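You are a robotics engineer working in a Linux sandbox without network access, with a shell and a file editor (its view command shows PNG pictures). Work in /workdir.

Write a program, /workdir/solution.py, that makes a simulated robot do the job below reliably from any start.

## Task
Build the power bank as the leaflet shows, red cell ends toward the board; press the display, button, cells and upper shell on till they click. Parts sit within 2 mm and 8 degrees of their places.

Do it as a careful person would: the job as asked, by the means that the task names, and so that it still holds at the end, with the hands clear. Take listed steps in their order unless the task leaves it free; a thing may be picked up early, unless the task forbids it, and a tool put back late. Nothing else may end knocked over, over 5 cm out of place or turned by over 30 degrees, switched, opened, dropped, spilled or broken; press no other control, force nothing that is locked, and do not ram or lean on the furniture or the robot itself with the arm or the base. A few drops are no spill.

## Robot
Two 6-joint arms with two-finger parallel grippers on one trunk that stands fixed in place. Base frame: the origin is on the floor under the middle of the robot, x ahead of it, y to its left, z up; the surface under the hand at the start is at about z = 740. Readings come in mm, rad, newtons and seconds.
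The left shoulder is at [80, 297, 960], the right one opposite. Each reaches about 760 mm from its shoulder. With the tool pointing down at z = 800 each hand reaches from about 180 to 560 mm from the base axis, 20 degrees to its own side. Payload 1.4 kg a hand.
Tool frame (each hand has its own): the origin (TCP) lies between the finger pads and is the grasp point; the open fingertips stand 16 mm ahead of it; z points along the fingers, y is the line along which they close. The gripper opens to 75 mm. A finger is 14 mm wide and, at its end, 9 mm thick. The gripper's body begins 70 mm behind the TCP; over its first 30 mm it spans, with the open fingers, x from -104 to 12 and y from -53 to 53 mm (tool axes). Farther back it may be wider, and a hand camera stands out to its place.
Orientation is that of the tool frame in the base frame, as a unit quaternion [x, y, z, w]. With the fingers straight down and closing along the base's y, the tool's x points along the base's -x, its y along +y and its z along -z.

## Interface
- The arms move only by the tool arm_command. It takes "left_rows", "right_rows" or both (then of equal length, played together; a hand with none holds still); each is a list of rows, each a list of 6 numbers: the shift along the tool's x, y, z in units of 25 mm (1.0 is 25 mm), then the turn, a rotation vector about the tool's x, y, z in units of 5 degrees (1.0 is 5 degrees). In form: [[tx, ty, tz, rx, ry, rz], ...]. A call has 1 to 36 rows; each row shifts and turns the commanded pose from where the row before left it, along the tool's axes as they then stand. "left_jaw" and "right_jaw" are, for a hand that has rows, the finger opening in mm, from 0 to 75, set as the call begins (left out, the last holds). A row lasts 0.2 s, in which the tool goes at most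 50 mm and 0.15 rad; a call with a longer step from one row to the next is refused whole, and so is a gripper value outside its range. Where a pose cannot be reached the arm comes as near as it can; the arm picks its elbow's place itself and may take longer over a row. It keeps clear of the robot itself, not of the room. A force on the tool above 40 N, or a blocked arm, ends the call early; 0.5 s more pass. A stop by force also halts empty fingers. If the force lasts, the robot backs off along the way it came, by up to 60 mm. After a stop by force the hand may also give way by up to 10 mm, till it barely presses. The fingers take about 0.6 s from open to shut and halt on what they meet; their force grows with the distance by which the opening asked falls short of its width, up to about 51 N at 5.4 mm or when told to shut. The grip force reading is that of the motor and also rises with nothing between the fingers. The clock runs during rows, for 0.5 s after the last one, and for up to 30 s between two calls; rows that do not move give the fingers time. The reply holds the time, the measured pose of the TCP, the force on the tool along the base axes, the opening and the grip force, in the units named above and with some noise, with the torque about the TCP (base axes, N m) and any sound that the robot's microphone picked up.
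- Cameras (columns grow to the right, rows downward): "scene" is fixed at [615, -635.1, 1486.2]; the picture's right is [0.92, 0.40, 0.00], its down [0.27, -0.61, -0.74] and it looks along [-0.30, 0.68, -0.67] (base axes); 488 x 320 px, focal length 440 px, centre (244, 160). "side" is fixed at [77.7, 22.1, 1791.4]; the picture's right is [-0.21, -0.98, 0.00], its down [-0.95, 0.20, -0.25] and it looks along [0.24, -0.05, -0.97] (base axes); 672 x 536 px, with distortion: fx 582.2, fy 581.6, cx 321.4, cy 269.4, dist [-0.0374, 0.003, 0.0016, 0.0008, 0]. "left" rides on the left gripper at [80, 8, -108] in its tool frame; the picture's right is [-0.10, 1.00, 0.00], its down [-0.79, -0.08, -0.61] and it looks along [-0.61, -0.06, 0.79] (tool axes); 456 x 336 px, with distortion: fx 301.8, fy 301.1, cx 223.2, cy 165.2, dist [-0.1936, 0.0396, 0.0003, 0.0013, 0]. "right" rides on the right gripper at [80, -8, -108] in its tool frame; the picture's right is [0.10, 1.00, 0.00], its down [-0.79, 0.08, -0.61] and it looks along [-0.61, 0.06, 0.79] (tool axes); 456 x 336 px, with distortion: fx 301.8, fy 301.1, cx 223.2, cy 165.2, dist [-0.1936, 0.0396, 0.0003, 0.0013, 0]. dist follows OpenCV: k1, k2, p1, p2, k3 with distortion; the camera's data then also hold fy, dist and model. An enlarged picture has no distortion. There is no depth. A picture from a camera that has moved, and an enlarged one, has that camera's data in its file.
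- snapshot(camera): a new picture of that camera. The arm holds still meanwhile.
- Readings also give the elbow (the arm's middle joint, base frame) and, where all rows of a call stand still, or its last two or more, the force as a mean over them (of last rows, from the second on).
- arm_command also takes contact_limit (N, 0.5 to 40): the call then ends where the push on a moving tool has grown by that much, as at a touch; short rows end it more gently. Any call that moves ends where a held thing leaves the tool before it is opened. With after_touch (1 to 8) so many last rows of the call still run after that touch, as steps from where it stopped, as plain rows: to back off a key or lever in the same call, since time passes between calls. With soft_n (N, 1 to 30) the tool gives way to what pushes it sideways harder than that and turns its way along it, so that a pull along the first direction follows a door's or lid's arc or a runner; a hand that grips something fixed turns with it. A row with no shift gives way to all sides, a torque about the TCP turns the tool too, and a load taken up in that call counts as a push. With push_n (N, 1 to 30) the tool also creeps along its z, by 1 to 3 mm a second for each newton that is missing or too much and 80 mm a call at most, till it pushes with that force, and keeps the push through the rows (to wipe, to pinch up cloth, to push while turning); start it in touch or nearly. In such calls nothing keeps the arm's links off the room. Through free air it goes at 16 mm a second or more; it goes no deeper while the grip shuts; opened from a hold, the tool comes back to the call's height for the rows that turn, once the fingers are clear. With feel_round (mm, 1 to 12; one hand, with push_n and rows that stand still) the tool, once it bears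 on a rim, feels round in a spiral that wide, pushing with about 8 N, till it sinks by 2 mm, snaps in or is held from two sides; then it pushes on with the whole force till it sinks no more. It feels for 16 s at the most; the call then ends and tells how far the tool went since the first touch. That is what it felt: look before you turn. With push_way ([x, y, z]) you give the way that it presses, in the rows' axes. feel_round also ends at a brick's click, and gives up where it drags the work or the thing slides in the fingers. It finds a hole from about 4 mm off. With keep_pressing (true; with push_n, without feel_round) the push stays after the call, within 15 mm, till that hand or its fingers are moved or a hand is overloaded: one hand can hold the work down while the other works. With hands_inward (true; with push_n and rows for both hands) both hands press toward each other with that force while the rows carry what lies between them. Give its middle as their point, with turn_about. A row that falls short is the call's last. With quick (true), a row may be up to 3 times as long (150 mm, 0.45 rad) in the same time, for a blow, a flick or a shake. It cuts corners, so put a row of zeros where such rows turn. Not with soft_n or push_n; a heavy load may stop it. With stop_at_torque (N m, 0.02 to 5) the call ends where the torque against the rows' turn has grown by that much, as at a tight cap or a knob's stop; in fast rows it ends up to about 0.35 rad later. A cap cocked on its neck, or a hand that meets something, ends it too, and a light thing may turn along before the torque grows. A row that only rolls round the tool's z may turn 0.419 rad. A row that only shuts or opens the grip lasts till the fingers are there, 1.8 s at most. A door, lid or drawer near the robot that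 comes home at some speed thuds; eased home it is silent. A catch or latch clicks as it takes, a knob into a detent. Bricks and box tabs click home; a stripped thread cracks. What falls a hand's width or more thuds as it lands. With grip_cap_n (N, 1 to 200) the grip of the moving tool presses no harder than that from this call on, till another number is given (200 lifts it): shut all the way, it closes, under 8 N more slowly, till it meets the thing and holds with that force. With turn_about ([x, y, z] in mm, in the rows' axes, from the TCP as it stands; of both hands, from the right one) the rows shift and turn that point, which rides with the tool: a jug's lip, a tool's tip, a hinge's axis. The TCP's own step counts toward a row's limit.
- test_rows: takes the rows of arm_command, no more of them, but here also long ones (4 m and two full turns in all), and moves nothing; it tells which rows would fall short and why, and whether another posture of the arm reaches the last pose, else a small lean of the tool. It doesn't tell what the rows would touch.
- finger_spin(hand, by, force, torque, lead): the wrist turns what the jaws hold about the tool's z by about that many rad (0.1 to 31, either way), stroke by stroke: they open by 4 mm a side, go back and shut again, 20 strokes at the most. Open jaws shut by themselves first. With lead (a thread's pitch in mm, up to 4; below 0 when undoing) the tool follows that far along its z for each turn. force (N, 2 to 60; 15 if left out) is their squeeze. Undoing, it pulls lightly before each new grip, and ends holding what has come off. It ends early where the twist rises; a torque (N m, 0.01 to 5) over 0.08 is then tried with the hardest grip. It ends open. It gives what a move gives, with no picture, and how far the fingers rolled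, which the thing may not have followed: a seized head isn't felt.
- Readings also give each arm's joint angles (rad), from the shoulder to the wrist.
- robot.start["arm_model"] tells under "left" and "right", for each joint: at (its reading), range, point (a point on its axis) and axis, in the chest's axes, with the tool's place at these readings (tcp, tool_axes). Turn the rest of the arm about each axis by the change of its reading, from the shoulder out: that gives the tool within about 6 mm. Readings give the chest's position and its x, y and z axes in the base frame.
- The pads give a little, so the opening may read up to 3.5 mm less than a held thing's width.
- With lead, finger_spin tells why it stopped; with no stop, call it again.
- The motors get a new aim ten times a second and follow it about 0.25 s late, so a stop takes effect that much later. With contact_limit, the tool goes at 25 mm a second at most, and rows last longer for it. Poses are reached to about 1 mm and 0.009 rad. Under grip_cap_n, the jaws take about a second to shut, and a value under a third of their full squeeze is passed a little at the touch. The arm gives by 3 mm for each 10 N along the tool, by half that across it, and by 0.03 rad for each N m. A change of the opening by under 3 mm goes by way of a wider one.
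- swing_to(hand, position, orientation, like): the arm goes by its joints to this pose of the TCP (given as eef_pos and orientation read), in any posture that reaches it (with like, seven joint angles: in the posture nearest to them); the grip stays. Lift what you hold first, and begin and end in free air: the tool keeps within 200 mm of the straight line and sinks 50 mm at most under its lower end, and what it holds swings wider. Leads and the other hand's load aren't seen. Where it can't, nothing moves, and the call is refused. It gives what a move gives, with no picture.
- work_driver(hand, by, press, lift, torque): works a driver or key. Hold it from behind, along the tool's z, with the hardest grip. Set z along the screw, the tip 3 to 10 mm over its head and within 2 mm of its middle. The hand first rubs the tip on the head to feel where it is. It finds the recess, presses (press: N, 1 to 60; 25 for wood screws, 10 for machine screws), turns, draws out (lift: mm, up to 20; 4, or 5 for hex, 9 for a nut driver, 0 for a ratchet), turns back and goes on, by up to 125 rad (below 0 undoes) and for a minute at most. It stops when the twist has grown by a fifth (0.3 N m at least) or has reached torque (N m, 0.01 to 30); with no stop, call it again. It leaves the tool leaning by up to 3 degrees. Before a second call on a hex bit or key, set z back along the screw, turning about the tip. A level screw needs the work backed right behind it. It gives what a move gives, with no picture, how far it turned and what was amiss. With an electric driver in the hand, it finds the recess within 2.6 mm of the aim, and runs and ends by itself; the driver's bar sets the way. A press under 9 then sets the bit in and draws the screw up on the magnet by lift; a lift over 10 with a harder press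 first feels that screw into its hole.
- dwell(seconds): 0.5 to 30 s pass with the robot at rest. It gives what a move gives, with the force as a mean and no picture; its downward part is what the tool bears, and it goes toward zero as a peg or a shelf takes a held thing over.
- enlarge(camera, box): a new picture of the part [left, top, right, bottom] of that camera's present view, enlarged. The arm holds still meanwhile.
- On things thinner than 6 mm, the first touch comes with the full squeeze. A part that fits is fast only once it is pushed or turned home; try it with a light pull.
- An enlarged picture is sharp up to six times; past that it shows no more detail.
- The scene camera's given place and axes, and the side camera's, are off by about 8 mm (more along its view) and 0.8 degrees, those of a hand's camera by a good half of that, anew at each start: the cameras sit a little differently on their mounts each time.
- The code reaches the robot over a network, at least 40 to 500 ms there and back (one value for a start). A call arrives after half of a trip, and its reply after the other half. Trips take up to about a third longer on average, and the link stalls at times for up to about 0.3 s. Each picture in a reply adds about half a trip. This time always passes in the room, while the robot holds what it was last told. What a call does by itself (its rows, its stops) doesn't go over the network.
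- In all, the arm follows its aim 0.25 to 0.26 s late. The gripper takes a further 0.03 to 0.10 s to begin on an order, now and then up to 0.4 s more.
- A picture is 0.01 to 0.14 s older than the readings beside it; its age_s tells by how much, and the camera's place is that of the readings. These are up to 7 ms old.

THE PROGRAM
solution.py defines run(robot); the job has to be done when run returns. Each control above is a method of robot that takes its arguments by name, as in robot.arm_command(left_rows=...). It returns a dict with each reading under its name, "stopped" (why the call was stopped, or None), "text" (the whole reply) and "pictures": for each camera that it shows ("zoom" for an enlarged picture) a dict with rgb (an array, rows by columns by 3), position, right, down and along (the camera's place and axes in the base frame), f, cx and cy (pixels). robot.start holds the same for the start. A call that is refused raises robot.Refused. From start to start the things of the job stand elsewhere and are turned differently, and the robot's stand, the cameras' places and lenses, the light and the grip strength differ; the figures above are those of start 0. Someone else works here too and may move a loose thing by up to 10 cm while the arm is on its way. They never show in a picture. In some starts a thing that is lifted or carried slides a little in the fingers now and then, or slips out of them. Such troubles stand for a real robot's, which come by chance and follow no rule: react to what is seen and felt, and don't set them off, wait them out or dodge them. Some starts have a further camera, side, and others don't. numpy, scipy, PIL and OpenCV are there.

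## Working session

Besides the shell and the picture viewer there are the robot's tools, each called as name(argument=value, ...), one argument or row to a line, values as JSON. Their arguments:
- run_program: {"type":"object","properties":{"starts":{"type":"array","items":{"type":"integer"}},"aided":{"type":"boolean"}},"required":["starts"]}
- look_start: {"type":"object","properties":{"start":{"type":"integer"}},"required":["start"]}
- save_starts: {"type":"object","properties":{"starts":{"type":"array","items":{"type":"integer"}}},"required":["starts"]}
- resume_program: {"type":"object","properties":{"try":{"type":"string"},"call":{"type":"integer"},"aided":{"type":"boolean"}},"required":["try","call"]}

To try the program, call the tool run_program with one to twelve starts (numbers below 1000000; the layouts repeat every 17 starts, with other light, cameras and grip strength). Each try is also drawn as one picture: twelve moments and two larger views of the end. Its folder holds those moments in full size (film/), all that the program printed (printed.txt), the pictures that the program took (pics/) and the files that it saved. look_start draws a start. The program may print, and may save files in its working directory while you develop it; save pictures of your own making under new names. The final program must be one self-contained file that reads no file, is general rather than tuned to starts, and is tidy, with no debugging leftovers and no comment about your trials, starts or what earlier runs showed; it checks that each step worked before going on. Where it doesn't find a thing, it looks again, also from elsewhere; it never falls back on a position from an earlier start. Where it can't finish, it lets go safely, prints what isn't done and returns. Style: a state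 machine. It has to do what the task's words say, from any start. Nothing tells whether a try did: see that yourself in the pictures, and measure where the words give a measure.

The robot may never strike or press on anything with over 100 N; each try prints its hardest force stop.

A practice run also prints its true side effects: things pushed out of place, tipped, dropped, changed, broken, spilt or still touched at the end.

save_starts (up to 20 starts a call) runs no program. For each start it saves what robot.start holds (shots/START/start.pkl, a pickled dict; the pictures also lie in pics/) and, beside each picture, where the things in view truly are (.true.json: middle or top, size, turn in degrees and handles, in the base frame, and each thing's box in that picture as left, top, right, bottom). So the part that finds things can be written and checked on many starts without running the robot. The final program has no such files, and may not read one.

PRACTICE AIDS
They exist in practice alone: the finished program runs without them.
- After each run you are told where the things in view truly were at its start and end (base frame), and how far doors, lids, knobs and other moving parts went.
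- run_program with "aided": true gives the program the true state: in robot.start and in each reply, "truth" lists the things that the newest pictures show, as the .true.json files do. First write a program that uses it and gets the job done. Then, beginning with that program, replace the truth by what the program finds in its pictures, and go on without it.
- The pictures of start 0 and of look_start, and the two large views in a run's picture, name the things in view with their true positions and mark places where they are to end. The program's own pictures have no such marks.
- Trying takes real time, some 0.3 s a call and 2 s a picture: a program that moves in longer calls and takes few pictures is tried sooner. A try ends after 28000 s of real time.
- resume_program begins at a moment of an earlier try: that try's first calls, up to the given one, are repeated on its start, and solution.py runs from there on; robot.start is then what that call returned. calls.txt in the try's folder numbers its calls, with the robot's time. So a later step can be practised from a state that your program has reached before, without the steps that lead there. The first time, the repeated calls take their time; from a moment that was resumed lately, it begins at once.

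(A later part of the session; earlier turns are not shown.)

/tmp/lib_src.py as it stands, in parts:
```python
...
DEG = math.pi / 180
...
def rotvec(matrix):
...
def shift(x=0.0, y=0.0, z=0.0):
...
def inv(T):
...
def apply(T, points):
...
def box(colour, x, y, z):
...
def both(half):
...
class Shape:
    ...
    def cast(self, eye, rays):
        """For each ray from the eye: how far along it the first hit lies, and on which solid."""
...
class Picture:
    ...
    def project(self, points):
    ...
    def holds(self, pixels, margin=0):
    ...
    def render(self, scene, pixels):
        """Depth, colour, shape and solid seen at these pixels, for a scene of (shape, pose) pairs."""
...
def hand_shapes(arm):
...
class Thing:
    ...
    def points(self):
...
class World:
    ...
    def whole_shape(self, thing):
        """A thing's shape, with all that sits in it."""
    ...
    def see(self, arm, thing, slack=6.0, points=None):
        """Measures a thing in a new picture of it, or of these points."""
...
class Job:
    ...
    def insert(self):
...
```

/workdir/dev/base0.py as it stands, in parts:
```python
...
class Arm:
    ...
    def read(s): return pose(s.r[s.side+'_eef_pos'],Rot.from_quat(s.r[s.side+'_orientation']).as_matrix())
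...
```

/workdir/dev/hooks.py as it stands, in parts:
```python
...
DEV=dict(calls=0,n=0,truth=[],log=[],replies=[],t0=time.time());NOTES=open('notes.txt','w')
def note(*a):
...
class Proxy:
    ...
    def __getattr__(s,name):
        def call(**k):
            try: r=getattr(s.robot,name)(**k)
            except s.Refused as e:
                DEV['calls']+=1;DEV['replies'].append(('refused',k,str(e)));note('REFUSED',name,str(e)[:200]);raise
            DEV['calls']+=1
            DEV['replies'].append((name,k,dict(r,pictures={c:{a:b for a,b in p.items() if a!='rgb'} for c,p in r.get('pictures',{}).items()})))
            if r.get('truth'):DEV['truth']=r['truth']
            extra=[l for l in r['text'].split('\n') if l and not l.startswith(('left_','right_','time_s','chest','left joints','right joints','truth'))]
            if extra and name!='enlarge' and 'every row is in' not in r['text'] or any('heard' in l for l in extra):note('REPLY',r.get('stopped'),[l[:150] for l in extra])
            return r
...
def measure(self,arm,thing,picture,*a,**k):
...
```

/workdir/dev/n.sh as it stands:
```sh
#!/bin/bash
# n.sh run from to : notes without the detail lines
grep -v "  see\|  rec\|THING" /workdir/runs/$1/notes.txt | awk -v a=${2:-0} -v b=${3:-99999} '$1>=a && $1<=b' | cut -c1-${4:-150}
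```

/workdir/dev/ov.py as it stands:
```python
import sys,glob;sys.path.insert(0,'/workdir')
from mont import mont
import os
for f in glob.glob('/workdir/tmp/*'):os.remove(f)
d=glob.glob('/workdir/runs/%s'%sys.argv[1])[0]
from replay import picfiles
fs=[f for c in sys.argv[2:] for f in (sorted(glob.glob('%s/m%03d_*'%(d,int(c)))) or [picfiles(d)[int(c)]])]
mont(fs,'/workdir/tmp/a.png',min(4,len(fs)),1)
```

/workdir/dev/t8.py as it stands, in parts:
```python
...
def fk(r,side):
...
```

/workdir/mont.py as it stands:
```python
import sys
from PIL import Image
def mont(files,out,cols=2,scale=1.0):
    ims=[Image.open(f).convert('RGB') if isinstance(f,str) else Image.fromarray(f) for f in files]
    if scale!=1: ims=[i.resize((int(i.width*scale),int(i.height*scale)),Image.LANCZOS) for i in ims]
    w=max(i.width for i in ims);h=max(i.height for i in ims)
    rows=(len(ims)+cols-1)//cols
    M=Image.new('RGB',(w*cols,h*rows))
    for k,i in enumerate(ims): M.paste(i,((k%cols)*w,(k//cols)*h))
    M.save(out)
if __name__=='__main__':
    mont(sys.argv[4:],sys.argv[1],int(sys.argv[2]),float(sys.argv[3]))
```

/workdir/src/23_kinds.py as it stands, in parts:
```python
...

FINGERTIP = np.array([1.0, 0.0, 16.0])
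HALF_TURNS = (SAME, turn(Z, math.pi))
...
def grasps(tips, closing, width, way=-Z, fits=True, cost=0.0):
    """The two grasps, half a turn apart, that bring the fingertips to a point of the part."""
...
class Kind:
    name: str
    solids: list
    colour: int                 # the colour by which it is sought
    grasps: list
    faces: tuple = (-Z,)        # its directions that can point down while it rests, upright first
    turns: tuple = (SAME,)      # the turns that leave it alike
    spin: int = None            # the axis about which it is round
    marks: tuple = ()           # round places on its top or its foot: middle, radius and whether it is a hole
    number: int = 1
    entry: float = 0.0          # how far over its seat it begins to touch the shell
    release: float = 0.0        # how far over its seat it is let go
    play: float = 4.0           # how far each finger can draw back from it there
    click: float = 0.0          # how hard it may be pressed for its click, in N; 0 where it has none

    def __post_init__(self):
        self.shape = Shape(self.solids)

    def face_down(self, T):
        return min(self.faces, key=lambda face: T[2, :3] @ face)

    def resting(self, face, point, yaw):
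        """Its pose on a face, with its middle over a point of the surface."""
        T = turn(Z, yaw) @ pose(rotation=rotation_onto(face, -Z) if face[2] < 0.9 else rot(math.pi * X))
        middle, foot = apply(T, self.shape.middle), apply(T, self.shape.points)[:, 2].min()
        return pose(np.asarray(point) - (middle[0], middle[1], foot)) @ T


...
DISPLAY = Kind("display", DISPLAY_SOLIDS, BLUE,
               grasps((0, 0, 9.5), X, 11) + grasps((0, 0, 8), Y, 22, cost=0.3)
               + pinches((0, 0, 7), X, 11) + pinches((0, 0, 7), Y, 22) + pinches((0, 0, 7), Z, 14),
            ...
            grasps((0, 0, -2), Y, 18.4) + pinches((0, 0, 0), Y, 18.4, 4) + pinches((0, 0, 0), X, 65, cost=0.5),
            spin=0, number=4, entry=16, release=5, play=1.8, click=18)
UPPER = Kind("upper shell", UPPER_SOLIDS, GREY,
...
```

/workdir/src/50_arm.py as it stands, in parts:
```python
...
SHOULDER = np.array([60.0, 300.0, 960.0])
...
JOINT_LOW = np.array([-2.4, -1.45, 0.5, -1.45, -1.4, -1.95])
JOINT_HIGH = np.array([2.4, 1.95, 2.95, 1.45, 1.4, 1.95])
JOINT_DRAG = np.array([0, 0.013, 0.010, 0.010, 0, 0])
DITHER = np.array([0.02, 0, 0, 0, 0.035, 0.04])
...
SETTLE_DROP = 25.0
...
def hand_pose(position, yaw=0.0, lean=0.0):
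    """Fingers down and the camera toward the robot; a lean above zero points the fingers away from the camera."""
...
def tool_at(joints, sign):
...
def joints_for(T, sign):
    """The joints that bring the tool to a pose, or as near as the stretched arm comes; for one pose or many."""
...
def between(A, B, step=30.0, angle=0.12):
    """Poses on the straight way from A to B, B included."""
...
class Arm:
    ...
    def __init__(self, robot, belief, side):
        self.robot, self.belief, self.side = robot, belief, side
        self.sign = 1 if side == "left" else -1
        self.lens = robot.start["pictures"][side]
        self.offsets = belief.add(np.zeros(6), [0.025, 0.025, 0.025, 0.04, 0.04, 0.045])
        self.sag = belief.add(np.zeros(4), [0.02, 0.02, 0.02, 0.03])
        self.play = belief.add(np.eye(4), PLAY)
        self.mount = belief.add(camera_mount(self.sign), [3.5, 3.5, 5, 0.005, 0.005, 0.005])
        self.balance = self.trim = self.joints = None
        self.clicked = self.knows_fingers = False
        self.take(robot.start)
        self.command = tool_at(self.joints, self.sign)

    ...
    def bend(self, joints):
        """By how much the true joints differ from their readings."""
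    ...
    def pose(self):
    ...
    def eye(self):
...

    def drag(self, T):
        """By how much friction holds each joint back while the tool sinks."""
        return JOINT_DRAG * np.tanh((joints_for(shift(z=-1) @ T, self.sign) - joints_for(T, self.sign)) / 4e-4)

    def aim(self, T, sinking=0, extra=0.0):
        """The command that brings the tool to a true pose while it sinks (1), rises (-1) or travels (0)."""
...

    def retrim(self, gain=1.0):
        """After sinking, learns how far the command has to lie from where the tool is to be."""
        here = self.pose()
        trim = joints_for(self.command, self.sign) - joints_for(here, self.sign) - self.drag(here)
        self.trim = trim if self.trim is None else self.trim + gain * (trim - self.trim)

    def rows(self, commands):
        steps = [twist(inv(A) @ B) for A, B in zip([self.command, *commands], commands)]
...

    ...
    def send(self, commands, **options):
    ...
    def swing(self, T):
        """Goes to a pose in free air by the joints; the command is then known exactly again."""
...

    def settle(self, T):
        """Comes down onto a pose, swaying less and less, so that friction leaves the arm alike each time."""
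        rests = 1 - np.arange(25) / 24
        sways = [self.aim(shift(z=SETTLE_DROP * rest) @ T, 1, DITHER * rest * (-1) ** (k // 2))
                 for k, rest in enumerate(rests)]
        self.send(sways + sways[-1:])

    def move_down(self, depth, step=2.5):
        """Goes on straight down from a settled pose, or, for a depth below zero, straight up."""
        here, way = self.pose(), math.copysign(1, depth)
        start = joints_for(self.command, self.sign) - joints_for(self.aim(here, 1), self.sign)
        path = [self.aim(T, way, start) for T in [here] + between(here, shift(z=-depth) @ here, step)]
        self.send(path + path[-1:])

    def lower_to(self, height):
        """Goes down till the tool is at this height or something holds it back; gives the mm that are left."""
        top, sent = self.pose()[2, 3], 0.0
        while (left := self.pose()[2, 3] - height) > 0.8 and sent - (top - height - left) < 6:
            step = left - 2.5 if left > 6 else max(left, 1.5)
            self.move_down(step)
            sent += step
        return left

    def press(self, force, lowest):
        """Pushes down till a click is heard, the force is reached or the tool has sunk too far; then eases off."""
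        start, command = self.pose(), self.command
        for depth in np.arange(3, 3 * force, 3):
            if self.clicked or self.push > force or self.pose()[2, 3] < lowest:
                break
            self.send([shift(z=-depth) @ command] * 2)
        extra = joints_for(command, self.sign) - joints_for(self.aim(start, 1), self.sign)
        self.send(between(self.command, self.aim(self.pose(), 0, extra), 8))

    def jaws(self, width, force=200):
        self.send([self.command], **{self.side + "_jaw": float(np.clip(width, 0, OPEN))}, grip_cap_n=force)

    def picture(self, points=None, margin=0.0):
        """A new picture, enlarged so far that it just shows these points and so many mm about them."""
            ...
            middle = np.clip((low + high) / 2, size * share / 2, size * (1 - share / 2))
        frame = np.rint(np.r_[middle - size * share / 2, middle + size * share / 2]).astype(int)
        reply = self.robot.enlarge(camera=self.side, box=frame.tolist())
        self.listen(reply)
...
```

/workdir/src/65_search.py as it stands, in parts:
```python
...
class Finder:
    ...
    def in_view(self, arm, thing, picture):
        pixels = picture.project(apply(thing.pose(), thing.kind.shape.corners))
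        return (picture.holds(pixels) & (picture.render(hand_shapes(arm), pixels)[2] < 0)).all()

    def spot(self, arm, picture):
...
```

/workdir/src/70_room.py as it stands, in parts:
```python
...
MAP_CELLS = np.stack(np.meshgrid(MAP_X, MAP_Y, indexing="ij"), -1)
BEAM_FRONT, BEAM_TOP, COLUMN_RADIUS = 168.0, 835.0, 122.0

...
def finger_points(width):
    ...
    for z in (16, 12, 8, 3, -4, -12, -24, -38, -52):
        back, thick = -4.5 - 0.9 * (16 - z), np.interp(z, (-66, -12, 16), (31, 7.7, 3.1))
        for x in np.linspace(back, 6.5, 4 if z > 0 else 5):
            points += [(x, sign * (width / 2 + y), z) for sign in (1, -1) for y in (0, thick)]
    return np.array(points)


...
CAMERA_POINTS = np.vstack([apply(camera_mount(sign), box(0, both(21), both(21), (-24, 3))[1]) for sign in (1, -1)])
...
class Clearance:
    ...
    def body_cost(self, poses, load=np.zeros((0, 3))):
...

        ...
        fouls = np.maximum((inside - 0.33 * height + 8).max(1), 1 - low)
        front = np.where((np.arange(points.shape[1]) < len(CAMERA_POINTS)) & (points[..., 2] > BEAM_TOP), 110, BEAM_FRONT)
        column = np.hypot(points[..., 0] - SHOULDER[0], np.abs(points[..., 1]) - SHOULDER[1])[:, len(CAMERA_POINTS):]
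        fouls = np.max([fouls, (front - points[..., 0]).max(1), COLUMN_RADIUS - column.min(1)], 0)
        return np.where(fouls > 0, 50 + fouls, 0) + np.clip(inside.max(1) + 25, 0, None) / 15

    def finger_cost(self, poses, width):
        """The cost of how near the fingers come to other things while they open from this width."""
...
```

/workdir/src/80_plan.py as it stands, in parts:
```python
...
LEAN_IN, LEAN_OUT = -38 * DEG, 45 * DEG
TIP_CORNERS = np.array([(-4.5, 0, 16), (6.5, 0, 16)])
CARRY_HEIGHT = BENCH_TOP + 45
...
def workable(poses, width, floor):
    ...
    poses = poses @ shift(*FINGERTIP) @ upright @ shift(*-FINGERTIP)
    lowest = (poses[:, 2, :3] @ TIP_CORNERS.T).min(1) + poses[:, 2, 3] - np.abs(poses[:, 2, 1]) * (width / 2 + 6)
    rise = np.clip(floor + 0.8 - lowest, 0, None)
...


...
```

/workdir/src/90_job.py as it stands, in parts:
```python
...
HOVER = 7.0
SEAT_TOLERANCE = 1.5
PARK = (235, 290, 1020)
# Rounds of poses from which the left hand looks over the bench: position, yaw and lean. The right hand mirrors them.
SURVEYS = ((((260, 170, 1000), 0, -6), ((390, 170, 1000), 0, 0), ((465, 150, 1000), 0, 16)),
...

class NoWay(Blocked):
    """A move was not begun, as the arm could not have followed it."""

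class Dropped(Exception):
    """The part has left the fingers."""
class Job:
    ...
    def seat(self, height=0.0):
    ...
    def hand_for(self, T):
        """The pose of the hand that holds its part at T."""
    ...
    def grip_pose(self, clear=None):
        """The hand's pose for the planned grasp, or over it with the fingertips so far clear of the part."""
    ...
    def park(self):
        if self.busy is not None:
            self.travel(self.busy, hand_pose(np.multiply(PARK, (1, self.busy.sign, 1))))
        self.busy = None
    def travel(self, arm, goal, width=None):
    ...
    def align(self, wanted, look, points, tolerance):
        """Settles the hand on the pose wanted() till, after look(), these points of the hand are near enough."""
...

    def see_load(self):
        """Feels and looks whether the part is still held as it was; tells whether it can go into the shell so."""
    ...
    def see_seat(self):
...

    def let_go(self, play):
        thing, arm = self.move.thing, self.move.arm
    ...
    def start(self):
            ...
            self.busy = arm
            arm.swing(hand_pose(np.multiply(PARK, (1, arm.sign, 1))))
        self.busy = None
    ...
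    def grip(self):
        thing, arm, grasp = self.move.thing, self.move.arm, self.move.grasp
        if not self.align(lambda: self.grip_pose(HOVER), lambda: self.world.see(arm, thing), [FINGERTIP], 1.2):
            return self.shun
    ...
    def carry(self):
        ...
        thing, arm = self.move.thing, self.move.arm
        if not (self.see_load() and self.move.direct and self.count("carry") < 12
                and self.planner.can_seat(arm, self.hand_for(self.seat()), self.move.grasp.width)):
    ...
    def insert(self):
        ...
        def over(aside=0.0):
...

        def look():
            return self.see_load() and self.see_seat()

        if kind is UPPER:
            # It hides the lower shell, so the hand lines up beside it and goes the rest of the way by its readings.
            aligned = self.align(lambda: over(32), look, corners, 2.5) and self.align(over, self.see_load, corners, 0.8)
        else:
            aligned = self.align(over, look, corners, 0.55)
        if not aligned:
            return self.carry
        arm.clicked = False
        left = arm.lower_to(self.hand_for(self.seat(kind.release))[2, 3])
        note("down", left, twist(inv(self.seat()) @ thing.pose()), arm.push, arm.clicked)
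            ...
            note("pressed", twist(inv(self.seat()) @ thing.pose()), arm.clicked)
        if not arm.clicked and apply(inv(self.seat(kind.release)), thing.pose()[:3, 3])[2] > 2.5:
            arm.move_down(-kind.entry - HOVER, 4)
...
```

```bash
cd /workdir && cat > dev/t9.py <<'EOF'
exec(open('dev/t8.py').read().split('for d in sorted')[0])
for d in sorted(glob.glob('runs/'+sys.argv[1])):
    start,R=pickle.load(open(d+'/replies.pkl','rb'));prev=None;n0=0
    R=[x for x in R if x[0]=='arm_command']
    for i,(n,k,r) in enumerate(R):
        side='left' if 'left_rows' in k else 'right'
        if prev and prev!=side and n0<3:
            n0+=1;q0,T0=fk(R[i-1][2],prev)
            print(prev,[( '%.0f'%(R[j][2]['time_s']-R[i-1][2]['time_s']),((fk(R[j][2],prev)[0]-q0)*1000).round().astype(int).tolist()) for j in (i,i+1,i+3)])
        prev=side
start,R=pickle.load(open('runs/018_start9/replies.pkl','rb'))
for c in list(range(101,110))+list(range(173,182)):
    n,k,r=R[c-1]
    if n=='arm_command':
        rows=np.array(k['left_rows']);q,T=fk(r,'left');print(c,len(rows),(rows[:,:3].sum(0)*25).round(1),k.get('left_jaw'),r['time_s'],(q*1000).round(),T[:3,3].round(1),r['left_force'])
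EOF
python3 dev/t9.py '018_start[92]'
```

```text
left [('3', [1, 0, 0, 0, 0, 0]), ('17', [1, -2, 2, 0, 0, 0]), ('36', [3, -2, 4, 2, 0, 0])]
right [('5', [-2, 0, -2, 0, 0, 0]), ('12', [-2, -2, -3, 0, 0, 2]), ('16', [-2, -2, -3, 0, 0, 2])]
left [('5', [0, 0, -2, 0, 0, -1]), ('12', [2, 0, -4, 0, 2, -1]), ('16', [2, -2, -4, 0, 2, -1])]
left [('3', [2, 0, 0, 0, 0, 0]), ('23', [3, -2, 3, 2, 1, 2]), ('45', [3, -2, 5, 2, 1, 2])]
right [('5', [0, 0, 2, 0, 0, 0]), ('13', [0, -2, 2, 0, 0, 0]), ('22', [-2, -2, 4, 0, 0, 0])]
left [('5', [0, 0, 0, 0, 0, 0]), ('12', [2, 0, 0, 1, 0, 0]), ('16', [2, 0, 0, 1, 0, 0])]
101 26 [ 1.7 -1.3 39.4] None 128.8 [ -325.  1007.  1141.  1066.   -19. -1894.] [500.3 110.9 776.2] [-3.2, 0.6, 1.9]
103 26 [ 0.2 -2.6 -1.5] None 135.4 [ -321.  1016.  1114.  1087.   -14. -1890.] [502.6 111.3 778.7] [-0.3, 0.2, 1.8]
105 1 [0. 0. 0.] 37.0 137.7 [ -321.  1019.  1114.  1089.   -12. -1890.] [501.5 111.3 777.4] [-3.7, 1.0, 1.0]
106 6 [ 0.3 -0.5  8.3] None 139.7 [ -321.  1035.  1112.  1075.   -12. -1890.] [502.5 110.9 770.5] [-1.9, 1.7, 2.2]
107 4 [ 0.1 -0.2  3.9] None 141.3 [ -321.  1044.  1114.  1063.   -12. -1890.] [503.  110.8 765.8] [-0.6, -0.8, 1.4]
108 1 [0. 0. 0.] 0.0 142.9 [ -321.  1042.  1117.  1056.   -12. -1890.] [504.  110.4 766. ] [2.6, -1.1, 3.0]
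109 8 [  0.3  -3.  -47.2] None 145.4 [ -321.  1012.  1072.  1145.   -12. -1890.] [502.4 111.  790.9] [0.0, 0.4, -3.3]
173 26 [-1.6 -2.7 40.1] None 301.4 [-735.  654. 1801.  696.  -42. 1283.] [365.7  90.  779.9] [0.5, 0.5, 1.5]
175 26 [ 3.5 -1.9  5.1] None 308.1 [-726.  660. 1808.  691.  -40. 1278.] [365.1  94.4 776.3] [0.1, -0.2, 2.5]
177 1 [0. 0. 0.] 14.0 309.9 [-724.  660. 1812.  686.  -38. 1279.] [365.1  95.  775.4] [0.3, -0.9, 2.2]
178 6 [-0.4 -0.   9.7] None 311.9 [-724.  684. 1815.  660.  -38. 1278.] [365.4  94.7 766.2] [0.6, 0.0, 1.8]
179 4 [-0.1  0.   3. ] None 313.5 [-724.  689. 1822.  648.  -38. 1279.] [364.8  95.3 763. ] [0.0, -0.9, 2.1]
180 1 [0. 0. 0.] 0.0 315.5 [-726.  696. 1824.  648.  -40. 1278.] [362.9  96.4 760.3] [1.7, -0.7, 2.3]
181 8 [ -0.4   7.2 -43.2] None 317.9 [-726.  635. 1784.  750.  -40. 1278.] [364.9  94.6 790.4] [0.2, -0.4, -3.1]
```

```bash
cd /workdir && grep "THING\|button" runs/018_start2/notes.txt | awk '$1<320' | cut -c1-150 | head -40; python3 dev/ov.py 018_start2 289 291 297 304 314 73 1583
```

```text
29   rec button False 0.00 0.00 0 0.00 [289.6, -164.0, 744.4] [1.0, 0.0, 0.0]
30   rec button False 0.41 0.40 10 1.00 [486.7, -95.4, 747.5] [-0.0, -0.0, -1.0]
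41   rec button True 0.97 1.00 25 1.00 [585.5, -145.9, 747.0] [-0.0, -0.0, -1.0]
41   see button 1.00 25 [5.0 0.0 3.1 | -44.1 -81.5 44.3]
47   see button 1.00 27 [0.6 0.1 -0.1 | 0.0 0.0 -1.4]
62   see button 1.00 25 [-0.2 1.9 1.2 | -0.0 -0.3 -0.4]
79   see button 1.00 28 [0.2 0.3 0.1 | -0.0 -0.0 -0.5]
87   see button 1.00 31 [0.3 -0.1 0.1 | -0.1 -0.0 0.3]
87 THING lower shell [317.6, 20.3, 747.8] -90.42 [-0.0, -0.0, -1.0]
87 THING upper shell [287.1, 280.7, 748.1] -68.20 [-0.0, -0.0, -1.0]
87 THING board [490.3, -156.1, 747.4] 101.42 [-0.0, -0.0, -1.0]
87 THING torch MISSING
87 THING cell [364.0, -23.1, 748.6] -110.35 [-0.0, -0.0, -1.0]
87 THING cell [391.1, 105.2, 750.4] 1.29 [-0.0, -0.0, -1.0]
87 THING cell [489.2, -73.6, 751.8] -109.03 [-0.0, -0.0, -1.0]
87 THING cell [265.1, -143.4, 749.2] -55.40 [-0.0, -0.0, -1.0]
87 THING display [513.1, 62.4, 749.2] 151.57 [-0.0, -0.0, -1.0]
87 THING contact bar [373.2, -219.5, 747.9] -145.24 [-0.0, -0.0, -1.0]
87 THING button [578.2, -150.0, 747.8] 2.28 [-0.0, -0.0, -1.0]
285 MOVE button right 6 False 6.54
288   see button 0.96 44 [-0.4 3.6 -1.4 | 0.5 -0.3 0.9]
288   rec button True 1.05 1.00 45 1.00 [574.3, -146.0, 745.7] [-0.0, -0.0, -1.0]
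290   see button 0.89 51 [1.8 0.2 -0.5 | 0.1 -0.0 -0.5]
292   see button 0.91 52 [-0.1 0.2 -0.1 | -0.0 0.1 -0.2]
298 MOVE button right 47 False 6.54
301   see button 0.98 48 [-1.2 -0.1 -0.1 | 0.2 -0.2 -0.1]
301   rec button True 1.01 0.98 48 1.00 [573.7, -145.2, 746.7] [-0.0, -0.0, -1.0]
303   see button 0.93 51 [-0.5 -0.4 -0.8 | -0.0 0.0 -0.1]
305   see button 0.88 49 [-0.0 -0.2 -0.3 | -0.0 0.1 0.1]
310 MOVE button right 4 False 6.56
314   see button 1.00 53 [-0.0 -0.8 -1.3 | -0.3 -1.0 0.2]
314   rec button True 1.05 1.00 53 1.00 [572.8, -145.4, 744.9] [-0.0, -0.0, -1.0]
316   see button 1.00 61 [-0.5 -0.7 -1.8 | -0.2 0.1 -0.3]Traceback (most recent call last):
  File "/workdir/dev/ov.py", line 7, in <module>
    fs=[f for c in sys.argv[2:] for f in (sorted(glob.glob('%s/m%03d_*'%(d,int(c)))) or [picfiles(d)[int(c)]])]
                                                                                         ~~~~~~~~~~~^^^^^^^^
KeyError: 289
```

```bash
cd /workdir && grep "torch" runs/018_start2/notes.txt | awk '$1<100' | cut -c1-150; grep -n "bar" runs/018_start3/notes.txt | awk '{split($1,a,":"); if (a[2]>90 && a[2]<112) print}' | cut -c1-150; python3 dev/ov.py 018_start2 288 292 301 314 73 1583; python3 - <<'EOF'
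import sys,glob;sys.path.insert(0,'/workdir')
from mont import mont
fs=[sorted(glob.glob('runs/018_start%s/m%03d_*'%a))[-1] for a in ((2,288),(2,292),(2,301),(2,314),(2,73),(2,1583),(3,104),(3,107))]
mont(fs,'tmp/a.png',4,.9)
EOF
```

```text
13   rec torch True 0.97 1.00 58 1.00 [348.0, -140.9, 748.8] [-0.0, -0.0, -1.0]
13   see torch 1.00 58 [-0.0 0.0 16.9 | -179.8 2.2 0.7]
59   see torch 1.00 67 [0.4 -0.2 0.1 | 0.1 0.0 0.1]
73 UNSEEN torch 0.00 0 [0.0 0.0 0.0 | 0.0 0.0 0.0]
80   rec torch False 0.00 0.00 0 0.00 [332.1, -156.7, 744.5] [-1.0, -0.0, -0.0]
87 THING torch MISSING
95   rec torch True 0.96 0.99 89 1.00 [344.9, -148.1, 750.7] [-0.0, -0.0, -1.0]
95   see torch 0.99 89 [1.0 0.2 15.0 | -179.9 0.4 0.8]
95 MOVE torch right 3 True 2.97
98   see torch 0.96 128 [-0.4 -2.0 2.1 | 0.1 -0.3 -0.1]
98   rec torch True 0.94 0.95 123 1.00 [346.8, -146.9, 748.9] [-0.0, -0.0, -1.0]
93:97 MOVE contact bar right 0 True 2.00
94:100   see contact bar 0.90 74 [0.1 -3.6 0.5 | -0.3 -0.1 -0.2]
95:100   rec contact bar True 0.77 0.93 77 1.00 [265.1, -248.7, 747.2] [-0.0, -0.0, -1.0]
96:102   see contact bar 0.88 80 [0.8 0.8 -0.8 | 0.0 0.2 0.2]
98:104 UNSEEN contact bar 0.00 0 [-0.0 0.0 -0.0 | -0.0 -0.0 0.0]
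99:104 MOVE contact bar right 2 True 2.30
100:107 UNSEEN contact bar 0.00 0 [0.0 -0.0 0.0 | -0.0 -0.0 -0.0]
101:107   rec contact bar False -1.00 0.00 0 0.00 [0.0, 0.0, 8.0] [-0.0, -0.0, -1.0]
103:110   rec contact bar True 0.54 0.93 103 1.00 [356.1, -231.1, 746.8] [-0.0, -0.0, -1.0]
104:110   see contact bar 0.93 103 [-0.3 0.5 -1.2 | 1.1 -0.7 178.5]
105:110 MOVE contact bar right 2 True 2.30
```

View /workdir/tmp/a.png

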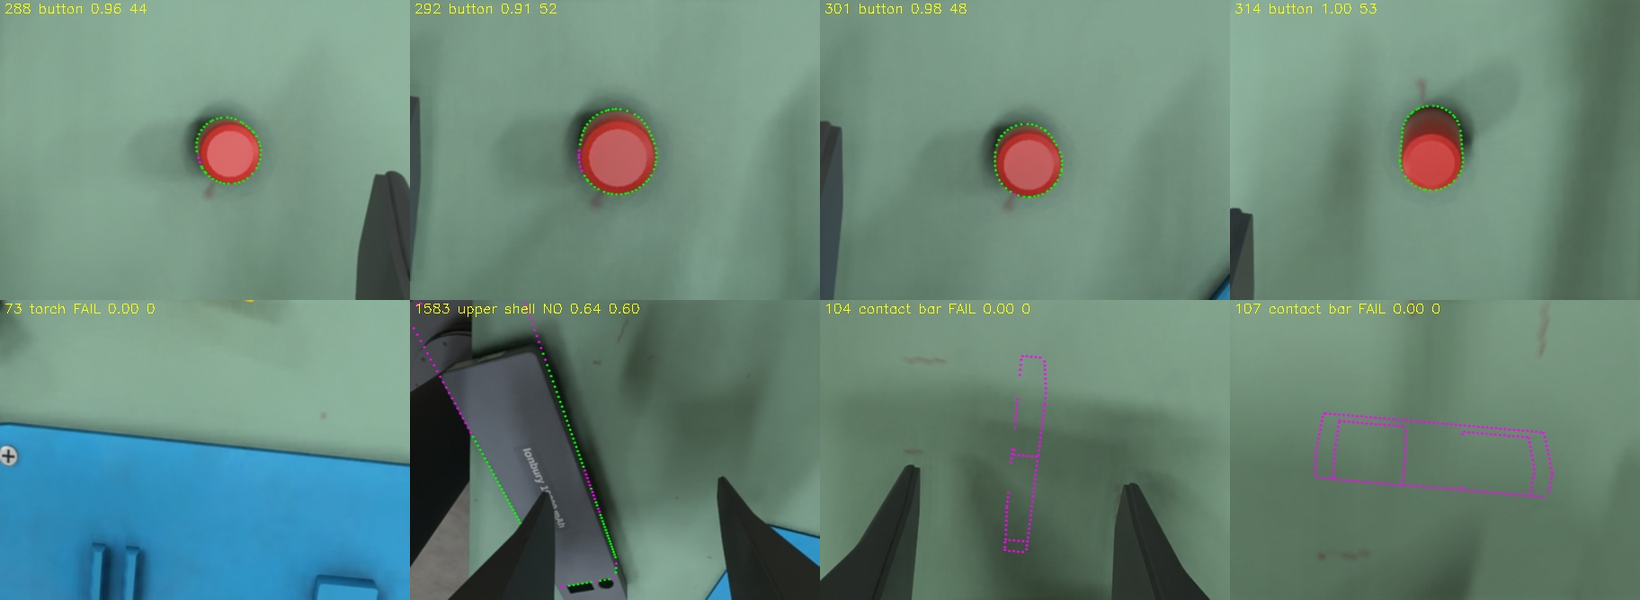

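```bash
cd /workdir && cat > dev/t9.py <<'EOF'
exec(open('dev/t8.py').read().split('for d in sorted')[0])
start,R=pickle.load(open('runs/%s/replies.pkl'%sys.argv[1],'rb'))
for c in range(int(sys.argv[2]),int(sys.argv[3])+1):
    n,k,r=R[c-1]
    if n=='arm_command':
        side='left' if 'left_rows' in k else 'right'
        rows=np.array(k[side+'_rows']);q,T=fk(r,side);print(c,len(rows),(rows[:,:3].sum(0)*25).round(1),k.get(side+'_jaw'),r['time_s'],(q*1000).round().astype(int),T[:3,3].round(1),r[side+'_force'],r[side+'_width'])
EOF
python3 dev/t9.py 018_start2 286 321
```

```text
287 15 [ 155.4 -201.7   63.2] 44.9 510.8 [  543  1236   702  1152   504 -1621] [ 576.8 -126.9  816.8] [-9.5, -6.4, 0.9] 44.5
289 26 [-22.1   3.   36.8] None 517.7 [  538  1272   780  1056   515 -1642] [ 574.1 -133.2  780.7] [-5.7, -3.8, 1.9] 44.5
291 26 [-3.5  2.8 -0.1] None 524.3 [  541  1253   824  1033   511 -1627] [ 569.8 -133.4  778.8] [-3.1, -2.3, 1.1] 44.5
293 1 [0. 0. 0.] 17.9 525.9 [  541  1253   829  1023   511 -1627] [ 570.4 -133.   777.7] [3.0, 2.1, 1.2] 17.6
294 8 [-5.9 -2.3 10.9] None 528.3 [  541  1276   822  1007   511 -1627] [ 571.  -132.7  768. ] [-5.7, -2.4, 3.0] 17.6
295 4 [-1.9 -0.8  3.5] None 529.8 [  541  1281   813  1011   511 -1632] [ 571.7 -132.2  767.7] [-0.6, 0.9, 3.3] 17.9
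296 1 [0. 0. 0.] 26.9 531.0 [  541  1279   813   995   509 -1634] [ 574.7 -130.1  768.7] [-1.6, -1.8, 4.1] 26.6
297 8 [ 19.4  -4.8 -34.4] None 533.4 [  543  1258   794  1042   509 -1630] [ 573.9 -129.4  783.6] [6.3, 3.1, -2.2] 26.6
298 1 [0. 0. 0.] 75.0 536.3 [  543  1260   806  1031   509 -1628] [ 572.7 -130.1  779.7] [-2.2, -1.4, 0.3] 74.8
300 4 [  9.1   3.7 -16.6] 44.9 538.7 [  543  1236   768  1121   509 -1628] [ 569.2 -132.2  800.7] [0.7, 0.1, -3.4] 45.1
302 26 [-22.8   2.6  36.2] None 545.8 [  545  1250   822  1037   509 -1621] [ 569.  -131.1  780.6] [-3.7, -2.5, 2.5] 45.1
304 26 [-0.9 -1.   2. ] None 552.3 [  543  1267   796  1044   515 -1614] [ 571.5 -131.7  779.2] [-5.1, -3.7, 2.1] 45.1
306 1 [0. 0. 0.] 17.9 554.0 [  543  1267   796  1044   515 -1614] [ 571.5 -131.7  779.2] [-5.1, -5.1, 1.5] 17.7
307 9 [-6.9 -2.5 12.4] None 556.5 [  541  1288   796  1021   515 -1616] [ 572.4 -132.4  768.8] [-7.9, -5.5, 4.2] 17.7
308 1 [0. 0. 0.] 26.7 558.8 [  541  1286   796  1021   515 -1616] [ 572.8 -132.2  769.9] [6.7, 4.5, -0.5] 26.5
309 8 [ 19.8  -5.  -34.4] None 561.2 [  541  1267   784  1056   515 -1616] [ 572.5 -132.3  782.2] [-0.5, -0.2, -2.8] 26.5
310 1 [0. 0. 0.] 75.0 562.6 [  541  1267   778  1063   515 -1616] [ 572.7 -132.3  783.6] [1.3, 0.4, -3.2] 74.7
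312 36 [  7.5  96.6 -23.7] 44.9 571.6 [ 386 1023 1025 1072   70  356] [ 479.6 -125.5  796.5] [14.1, 6.3, -2.6] 44.9
313 27 [-67.8  70.4 -15.7] 44.9 577.8 [ 136 1190  686 1204 -260 1637] [ 576.9 -143.3  818.9] [4.9, 0.5, 0.3] 44.9
315 26 [-11.9  -3.6  42.5] None 584.8 [ 138 1236  740 1124 -255 1646] [ 574.1 -143.4  781.8] [-6.1, 0.2, 3.1] 44.9
317 1 [0. 0. 0.] 17.9 586.5 [ 138 1241  745 1115 -255 1646] [ 573.9 -143.4  778. ] [2.5, 0.7, 1.8] 17.9
318 8 [-3.4 -0.1 13.2] None 588.8 [ 138 1250  759 1086 -255 1646] [ 574.9 -143.3  770.2] [0.8, -0.3, 1.8] 17.9
319 5 [-1.4 -0.1  5.5] None 590.6 [ 140 1264  761 1072 -255 1648] [ 574.5 -142.2  762.7] [9.5, 1.1, 0.5] 17.9
320 1 [0. 0. 0.] 0.0 592.1 [ 140 1269  761 1072 -253 1646] [ 573.5 -142.7  760. ] [-1.8, -0.3, 1.3] 8.1
321 8 [ 12.4   6.4 -46.2] None 594.5 [ 140 1243  703 1162 -253 1646] [ 573.7 -142.6  787.3] [-1.9, -0.2, -2.3] 8.1
```

```bash
cd /workdir
python3 - <<'EOF'
s=open('src/50_arm.py').read()
old=s[s.index("    def retrim(self"):s.index("    def rows(self")]
s=s.replace(old,'''    def lead(self):
        """How far the command lies from where the joints truly are."""
        return joints_for(self.command, self.sign) - joints_for(self.pose(), self.sign)

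    def retrim(self, gain=1.0):
        """After settling, learns how far the command has to lie from where the tool is to be."""
        self.trim = self.lead() if self.trim is None else self.trim + gain * (self.lead() - self.trim)

''')
old=s[s.index("    def drag(self, T)"):s.index("    def lead(self")]
s=s.replace(old,'''    def aim(self, T, sinking=0, lead=None):
        """The command for a true pose, with what friction takes while the tool sinks (1), rises (-1) or rests (0)."""
        joints = joints_for(T, self.sign)
        if lead is None:
            lead = -self.bend(joints) if self.trim is None else self.trim
        drag = JOINT_DRAG * np.tanh((joints_for(shift(z=-1) @ T, self.sign) - joints) / 4e-4)
        return tool_at(np.clip(joints + lead + sinking * drag, JOINT_LOW - 0.04, JOINT_HIGH + 0.04), self.sign)

''')
old=s[s.index("    def settle(self"):s.index("    def jaws(self")]
s=s.replace(old,'''    def settle(self, T):
        """Comes down onto a pose, swaying less and less, so that friction leaves the arm alike each time.

        Like all fine moves, it ends with the strain taken off the joints, which would else creep on.
        """
        rests = 1 - np.arange(25) / 24
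        sinking = [joints_for(self.aim(shift(z=SETTLE_DROP * rest) @ T, 1), self.sign) for rest in rests]
        sways = [tool_at(joints + DITHER * rests[k] * (-1) ** (k // 2), self.sign) for k, joints in enumerate(sinking)]
        self.send(sways + 2 * sways[-1:] + [self.aim(T)])

    def move_down(self, depth, step=2.5):
        """Goes on straight down from a settled pose, or, for a depth below zero, straight up."""
        here, lead = self.pose(), self.lead()
        goal = shift(z=-depth) @ here
        path = [self.aim(T, math.copysign(1, depth), lead) for T in [here] + between(here, goal, step)]
        self.send(path + 2 * path[-1:] + [self.aim(goal, 0, lead)])

    def lower_to(self, height):
        """Goes down till the tool is at this height or something holds it back; gives the mm that are left."""
        top, sent = self.pose()[2, 3], 0.0
        while (left := self.pose()[2, 3] - height) > 0.8 and sent - (top - height - left) < 8:
            step = left - 2 if left > 6 else max(left, 1.5)
            self.move_down(step)
            sent += step
        return left

    def press(self, force, lowest):
        """Pushes down till a click is heard, the force is reached or the tool has sunk too far; then eases off."""
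        lead = self.lead()
        command = self.aim(self.pose(), 1, lead)
        for depth in np.arange(3, 3 * force, 3):
            if self.clicked or self.push > force or self.pose()[2, 3] < lowest:
                break
            self.send([shift(z=-depth) @ command] * 2)
        self.send(between(self.command, self.aim(self.pose(), 0, lead), 8))

''')
old=s[s.index("    def picture(self, points=None"):s.index("        frame = np.rint")]
s=s.replace(old,'''    def pixels(self, points):
        """Where points lie in the camera's own, distorted view, in shares of its width and height."""
        local = apply(inv(self.eye()), points)
        flat = np.clip(local[:, :2] / np.maximum(local[:, 2:], 20), -1, 1)
        square = (flat ** 2).sum(1, keepdims=True)
        k1, k2 = self.lens.get("dist", np.zeros(2))[:2]
        return ((self.lens["cx"], self.lens["cy"]) + self.lens["f"] * flat * (1 + k1 * square + k2 * square ** 2)) / self.size

    def picture(self, points=None, margin=0.0):
        """A new picture, enlarged so far that it just shows these points and so many mm about them."""
        middle, share = np.full(2, 0.5), 1.0
        if points is not None:
            pad = margin * self.lens["f"] / max(np.median(apply(inv(self.eye()), points)[:, 2]), 20) / self.size
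            low, high = np.clip(self.pixels(points).min(0) - pad, 0, 1), np.clip(self.pixels(points).max(0) + pad, 0, 1)
            share = max((high - low).max(), 0.2)
            middle = np.clip((low + high) / 2, share / 2, 1 - share / 2)
''')
s=s.replace("        frame = np.rint(np.r_[middle - size * share / 2, middle + size * share / 2]).astype(int)\n","        frame = np.rint(np.r_[(middle - share / 2) * self.size, (middle + share / 2) * self.size]).astype(int)\n")
s=s.replace('''        self.lens = robot.start["pictures"][side]
''','''        self.lens = robot.start["pictures"][side]
        self.size = np.array(np.shape(self.lens["rgb"])[1::-1])
''')
open('src/50_arm.py','w').write(s)

s=open('src/65_search.py').read()
s=s.replace('''        pixels = picture.project(apply(thing.pose(), thing.kind.shape.corners))
        return (picture.holds(pixels) & (picture.render(hand_shapes(arm), pixels)[2] < 0)).all()
''','''        corners = apply(thing.pose(), thing.kind.shape.corners)
        hidden = picture.render(hand_shapes(arm), picture.project(corners))[2] >= 0
        return (np.abs(arm.pixels(corners) - 0.5) < 0.48).all() and not hidden.any()
''')
open('src/65_search.py','w').write(s)

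s=open('src/23_kinds.py').read()
s=s.replace("FINGERTIP = np.array([1.0, 0.0, 16.0])","FINGERTIP = np.array([0.0, 0.0, 16.0])\nFINGER_WIDTH, FINGER_THICKNESS = 14.0, 9.0")
s=s.replace("grasps((0, 0, 9.5), X, 11)","grasps((0, 0, 9.8), X, 11)")
s=s.replace("release: float = 0.0        # how far over its seat it is let go","release: float = 0.0        # how far over its seat it is let go, at the least")
s=s.replace("entry=16, release=5, play=1.8","entry=16, release=4, play=1.8")
open('src/23_kinds.py','w').write(s)

s=open('src/70_room.py').read()
s=s.replace('''        back, thick = -4.5 - 0.9 * (16 - z), np.interp(z, (-66, -12, 16), (31, 7.7, 3.1))
        for x in np.linspace(back, 6.5, 4 if z > 0 else 5):
            points += [(x, sign * (width / 2 + y), z) for sign in (1, -1) for y in (0, thick)]''','''        back, thick = min(-FINGER_WIDTH / 2, 0.9 * z - 19), np.interp(z, (-66, -14), (31, FINGER_THICKNESS))
        for x in np.linspace(back, FINGER_WIDTH / 2, 4 if z > 0 else 5):
            points += [(x, sign * (width / 2 + y), z) for sign in (1, -1) for y in (0, thick)]''')
s=s.replace("BEAM_FRONT, BEAM_TOP, COLUMN_RADIUS = 168.0, 835.0, 122.0","BEAM_FRONT, BEAM_TOP, COLUMN_RADIUS, COLUMN_TOP = 168.0, 835.0, 122.0, 1100.0")
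old=s[s.index("        front = np.where("):s.index("        return np.where(fouls > 0")]
s=s.replace(old,'''        column = np.hypot(points[..., 0] - SHOULDER[0], np.abs(points[..., 1]) - SHOULDER[1])
        robot = np.maximum(BEAM_FRONT - points[..., 0], COLUMN_RADIUS - column)
        robot[:, :len(CAMERA_POINTS)] -= 58 * (points[:, :len(CAMERA_POINTS), 2] > BEAM_TOP)
        fouls = np.maximum(fouls, np.minimum(robot, COLUMN_TOP - points[..., 2]).max(1))
''')
open('src/70_room.py','w').write(s)

s=open('src/80_plan.py').read()
s=s.replace("TIP_CORNERS = np.array([(-4.5, 0, 16), (6.5, 0, 16)])","TIP_CORNERS = FINGERTIP + np.outer(both(FINGER_WIDTH / 2), X)")
s=s.replace("(width / 2 + 6)","(width / 2 + FINGER_THICKNESS + 3)")
open('src/80_plan.py','w').write(s)

s=open('src/90_job.py').read()
s=s.replace("PARK = (235, 290, 1020)\n","PARK, PARK_LEAN = (300, 295, 1160), 48 * DEG\n")
s=s.replace('''class NoWay(Blocked):''','''def parked(arm):
    return hand_pose(np.multiply(PARK, (1, arm.sign, 1)), 0, PARK_LEAN)


class NoWay(Blocked):''')
s=s.replace("self.travel(self.busy, hand_pose(np.multiply(PARK, (1, self.busy.sign, 1))))","self.travel(self.busy, parked(self.busy))")
s=s.replace("arm.swing(hand_pose(np.multiply(PARK, (1, arm.sign, 1))))","arm.swing(parked(arm))")
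old=s[s.index("    def see_load(self)"):s.index("    def let_go(self")]
s=s.replace(old,'''    def release_height(self):
        """How far over its seat the part has to be let go, for the fingertips to clear what is in the shell."""
        across = self.move.arm.width / 2 + np.arange(1, FINGER_THICKNESS + 1.5)
        tips = [FINGERTIP + (x, y, 0) for x in np.linspace(*both(FINGER_WIDTH / 2), 15) for y in (*across, *-across)]
        tips = apply(inv(self.shell.pose()) @ self.hand_for(self.seat()), tips)
        sky = tips[0] + 1e5 * Z
        sunk = (1 - self.world.whole_shape(self.shell).cast(sky, tips - sky)[0].min()) * 1e5
        return max(self.move.thing.kind.release, sunk)

    def see_load(self, picture=None):
        """Feels and looks whether the part is still held as it was; tells whether it can go into the shell so."""
        thing, arm, grasp = self.move.thing, self.move.arm, self.move.grasp
        if arm.width < grasp.width - 3.5:
            raise Dropped(f"the {thing.kind.name} slipped out")
        seen = picture is not None and self.world.measure(arm, thing, picture, 6)
        if not (seen or self.world.see(arm, thing) or self.world.see(arm, thing, 16)):
            return False
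        slid = apply(inv(thing.node.value), FINGERTIP) - apply(grasp.G, FINGERTIP)
        note("in hand", slid, rotvec(thing.node.value @ grasp.G) / DEG, self.release_height() if self.move.direct else "")
        return (self.move.direct and np.abs(slid).max() < 6 and np.linalg.norm(rotvec(thing.node.value @ grasp.G)) < 0.3
                and self.release_height() < thing.kind.entry - 2.5)

    def see_load_and_seat(self):
        thing, arm = self.move.thing, self.move.arm
        around = apply(self.seat(), box(0, both(32), both(32), (0, 10))[1])
        picture = arm.picture(np.vstack([around, thing.points()]), 6)
        return self.see_load(picture) and self.world.measure(arm, self.shell, picture, 4)

''')
s=s.replace("if not (self.see_load() and self.move.direct and self.count","if not (self.see_load() and self.count")
s=s.replace('''        def look():
            return self.see_load() and self.see_seat()

''','')
s=s.replace("aligned = self.align(lambda: over(32), look, corners, 2.5) and self.align(over, self.see_load, corners, 0.8)","""aligned = (self.align(lambda: over(32), self.see_load_and_seat, corners, 2.5)
                       and self.align(over, self.see_load, corners, 1.0))""")
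s=s.replace("self.align(over, look, corners, 0.55)","self.align(over, self.see_load_and_seat, corners, 0.7)")
s=s.replace('''        arm.clicked = False
        left = arm.lower_to(self.hand_for(self.seat(kind.release))[2, 3])''','''        arm.clicked, release = False, self.release_height()
        left = arm.lower_to(self.hand_for(self.seat(release))[2, 3])''')
s=s.replace("apply(inv(self.seat(kind.release)), thing.pose()[:3, 3])[2] > 2.5:","apply(inv(self.seat(release)), thing.pose()[:3, 3])[2] > 2.5:")
s=s.replace("self.align(lambda: self.grip_pose(HOVER), lambda: self.world.see(arm, thing), [FINGERTIP], 1.2)","self.align(lambda: self.grip_pose(HOVER), lambda: self.world.see(arm, thing), [FINGERTIP], 1.4)")
open('src/90_job.py','w').write(s)
s=open('dev/hooks.py').read()
s=s.replace("        def call(**k):\n","        def call(**k):\n            if DEV['calls']>DEV.get('cap',950): raise RuntimeError('call cap')\n")
open('dev/hooks.py','w').write(s)
EOF
grep -n "drag\|extra" src/*.py; python3 dev/build.py dev/hooks.py; grep -c "heard" runs/018_start9/notes.txt runs/018_start2/notes.txt; cat > dev/t10.py <<'EOF'
exec(open('dev/lib.py').read())
class A: sign=1
print(joints_for(parked(A),1))
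EOF
python3 dev/t10.py
```

```text
src/50_arm.py:120:        drag = JOINT_DRAG * np.tanh((joints_for(shift(z=-1) @ T, self.sign) - joints) / 4e-4)
src/50_arm.py:121:        return tool_at(np.clip(joints + lead + sinking * drag, JOINT_LOW - 0.04, JOINT_HIGH + 0.04), self.sign)
runs/018_start9/notes.txt:7
runs/018_start2/notes.txt:7
[-0.03 -0.49  1.61  1.18 -0.03 -0.02]
```

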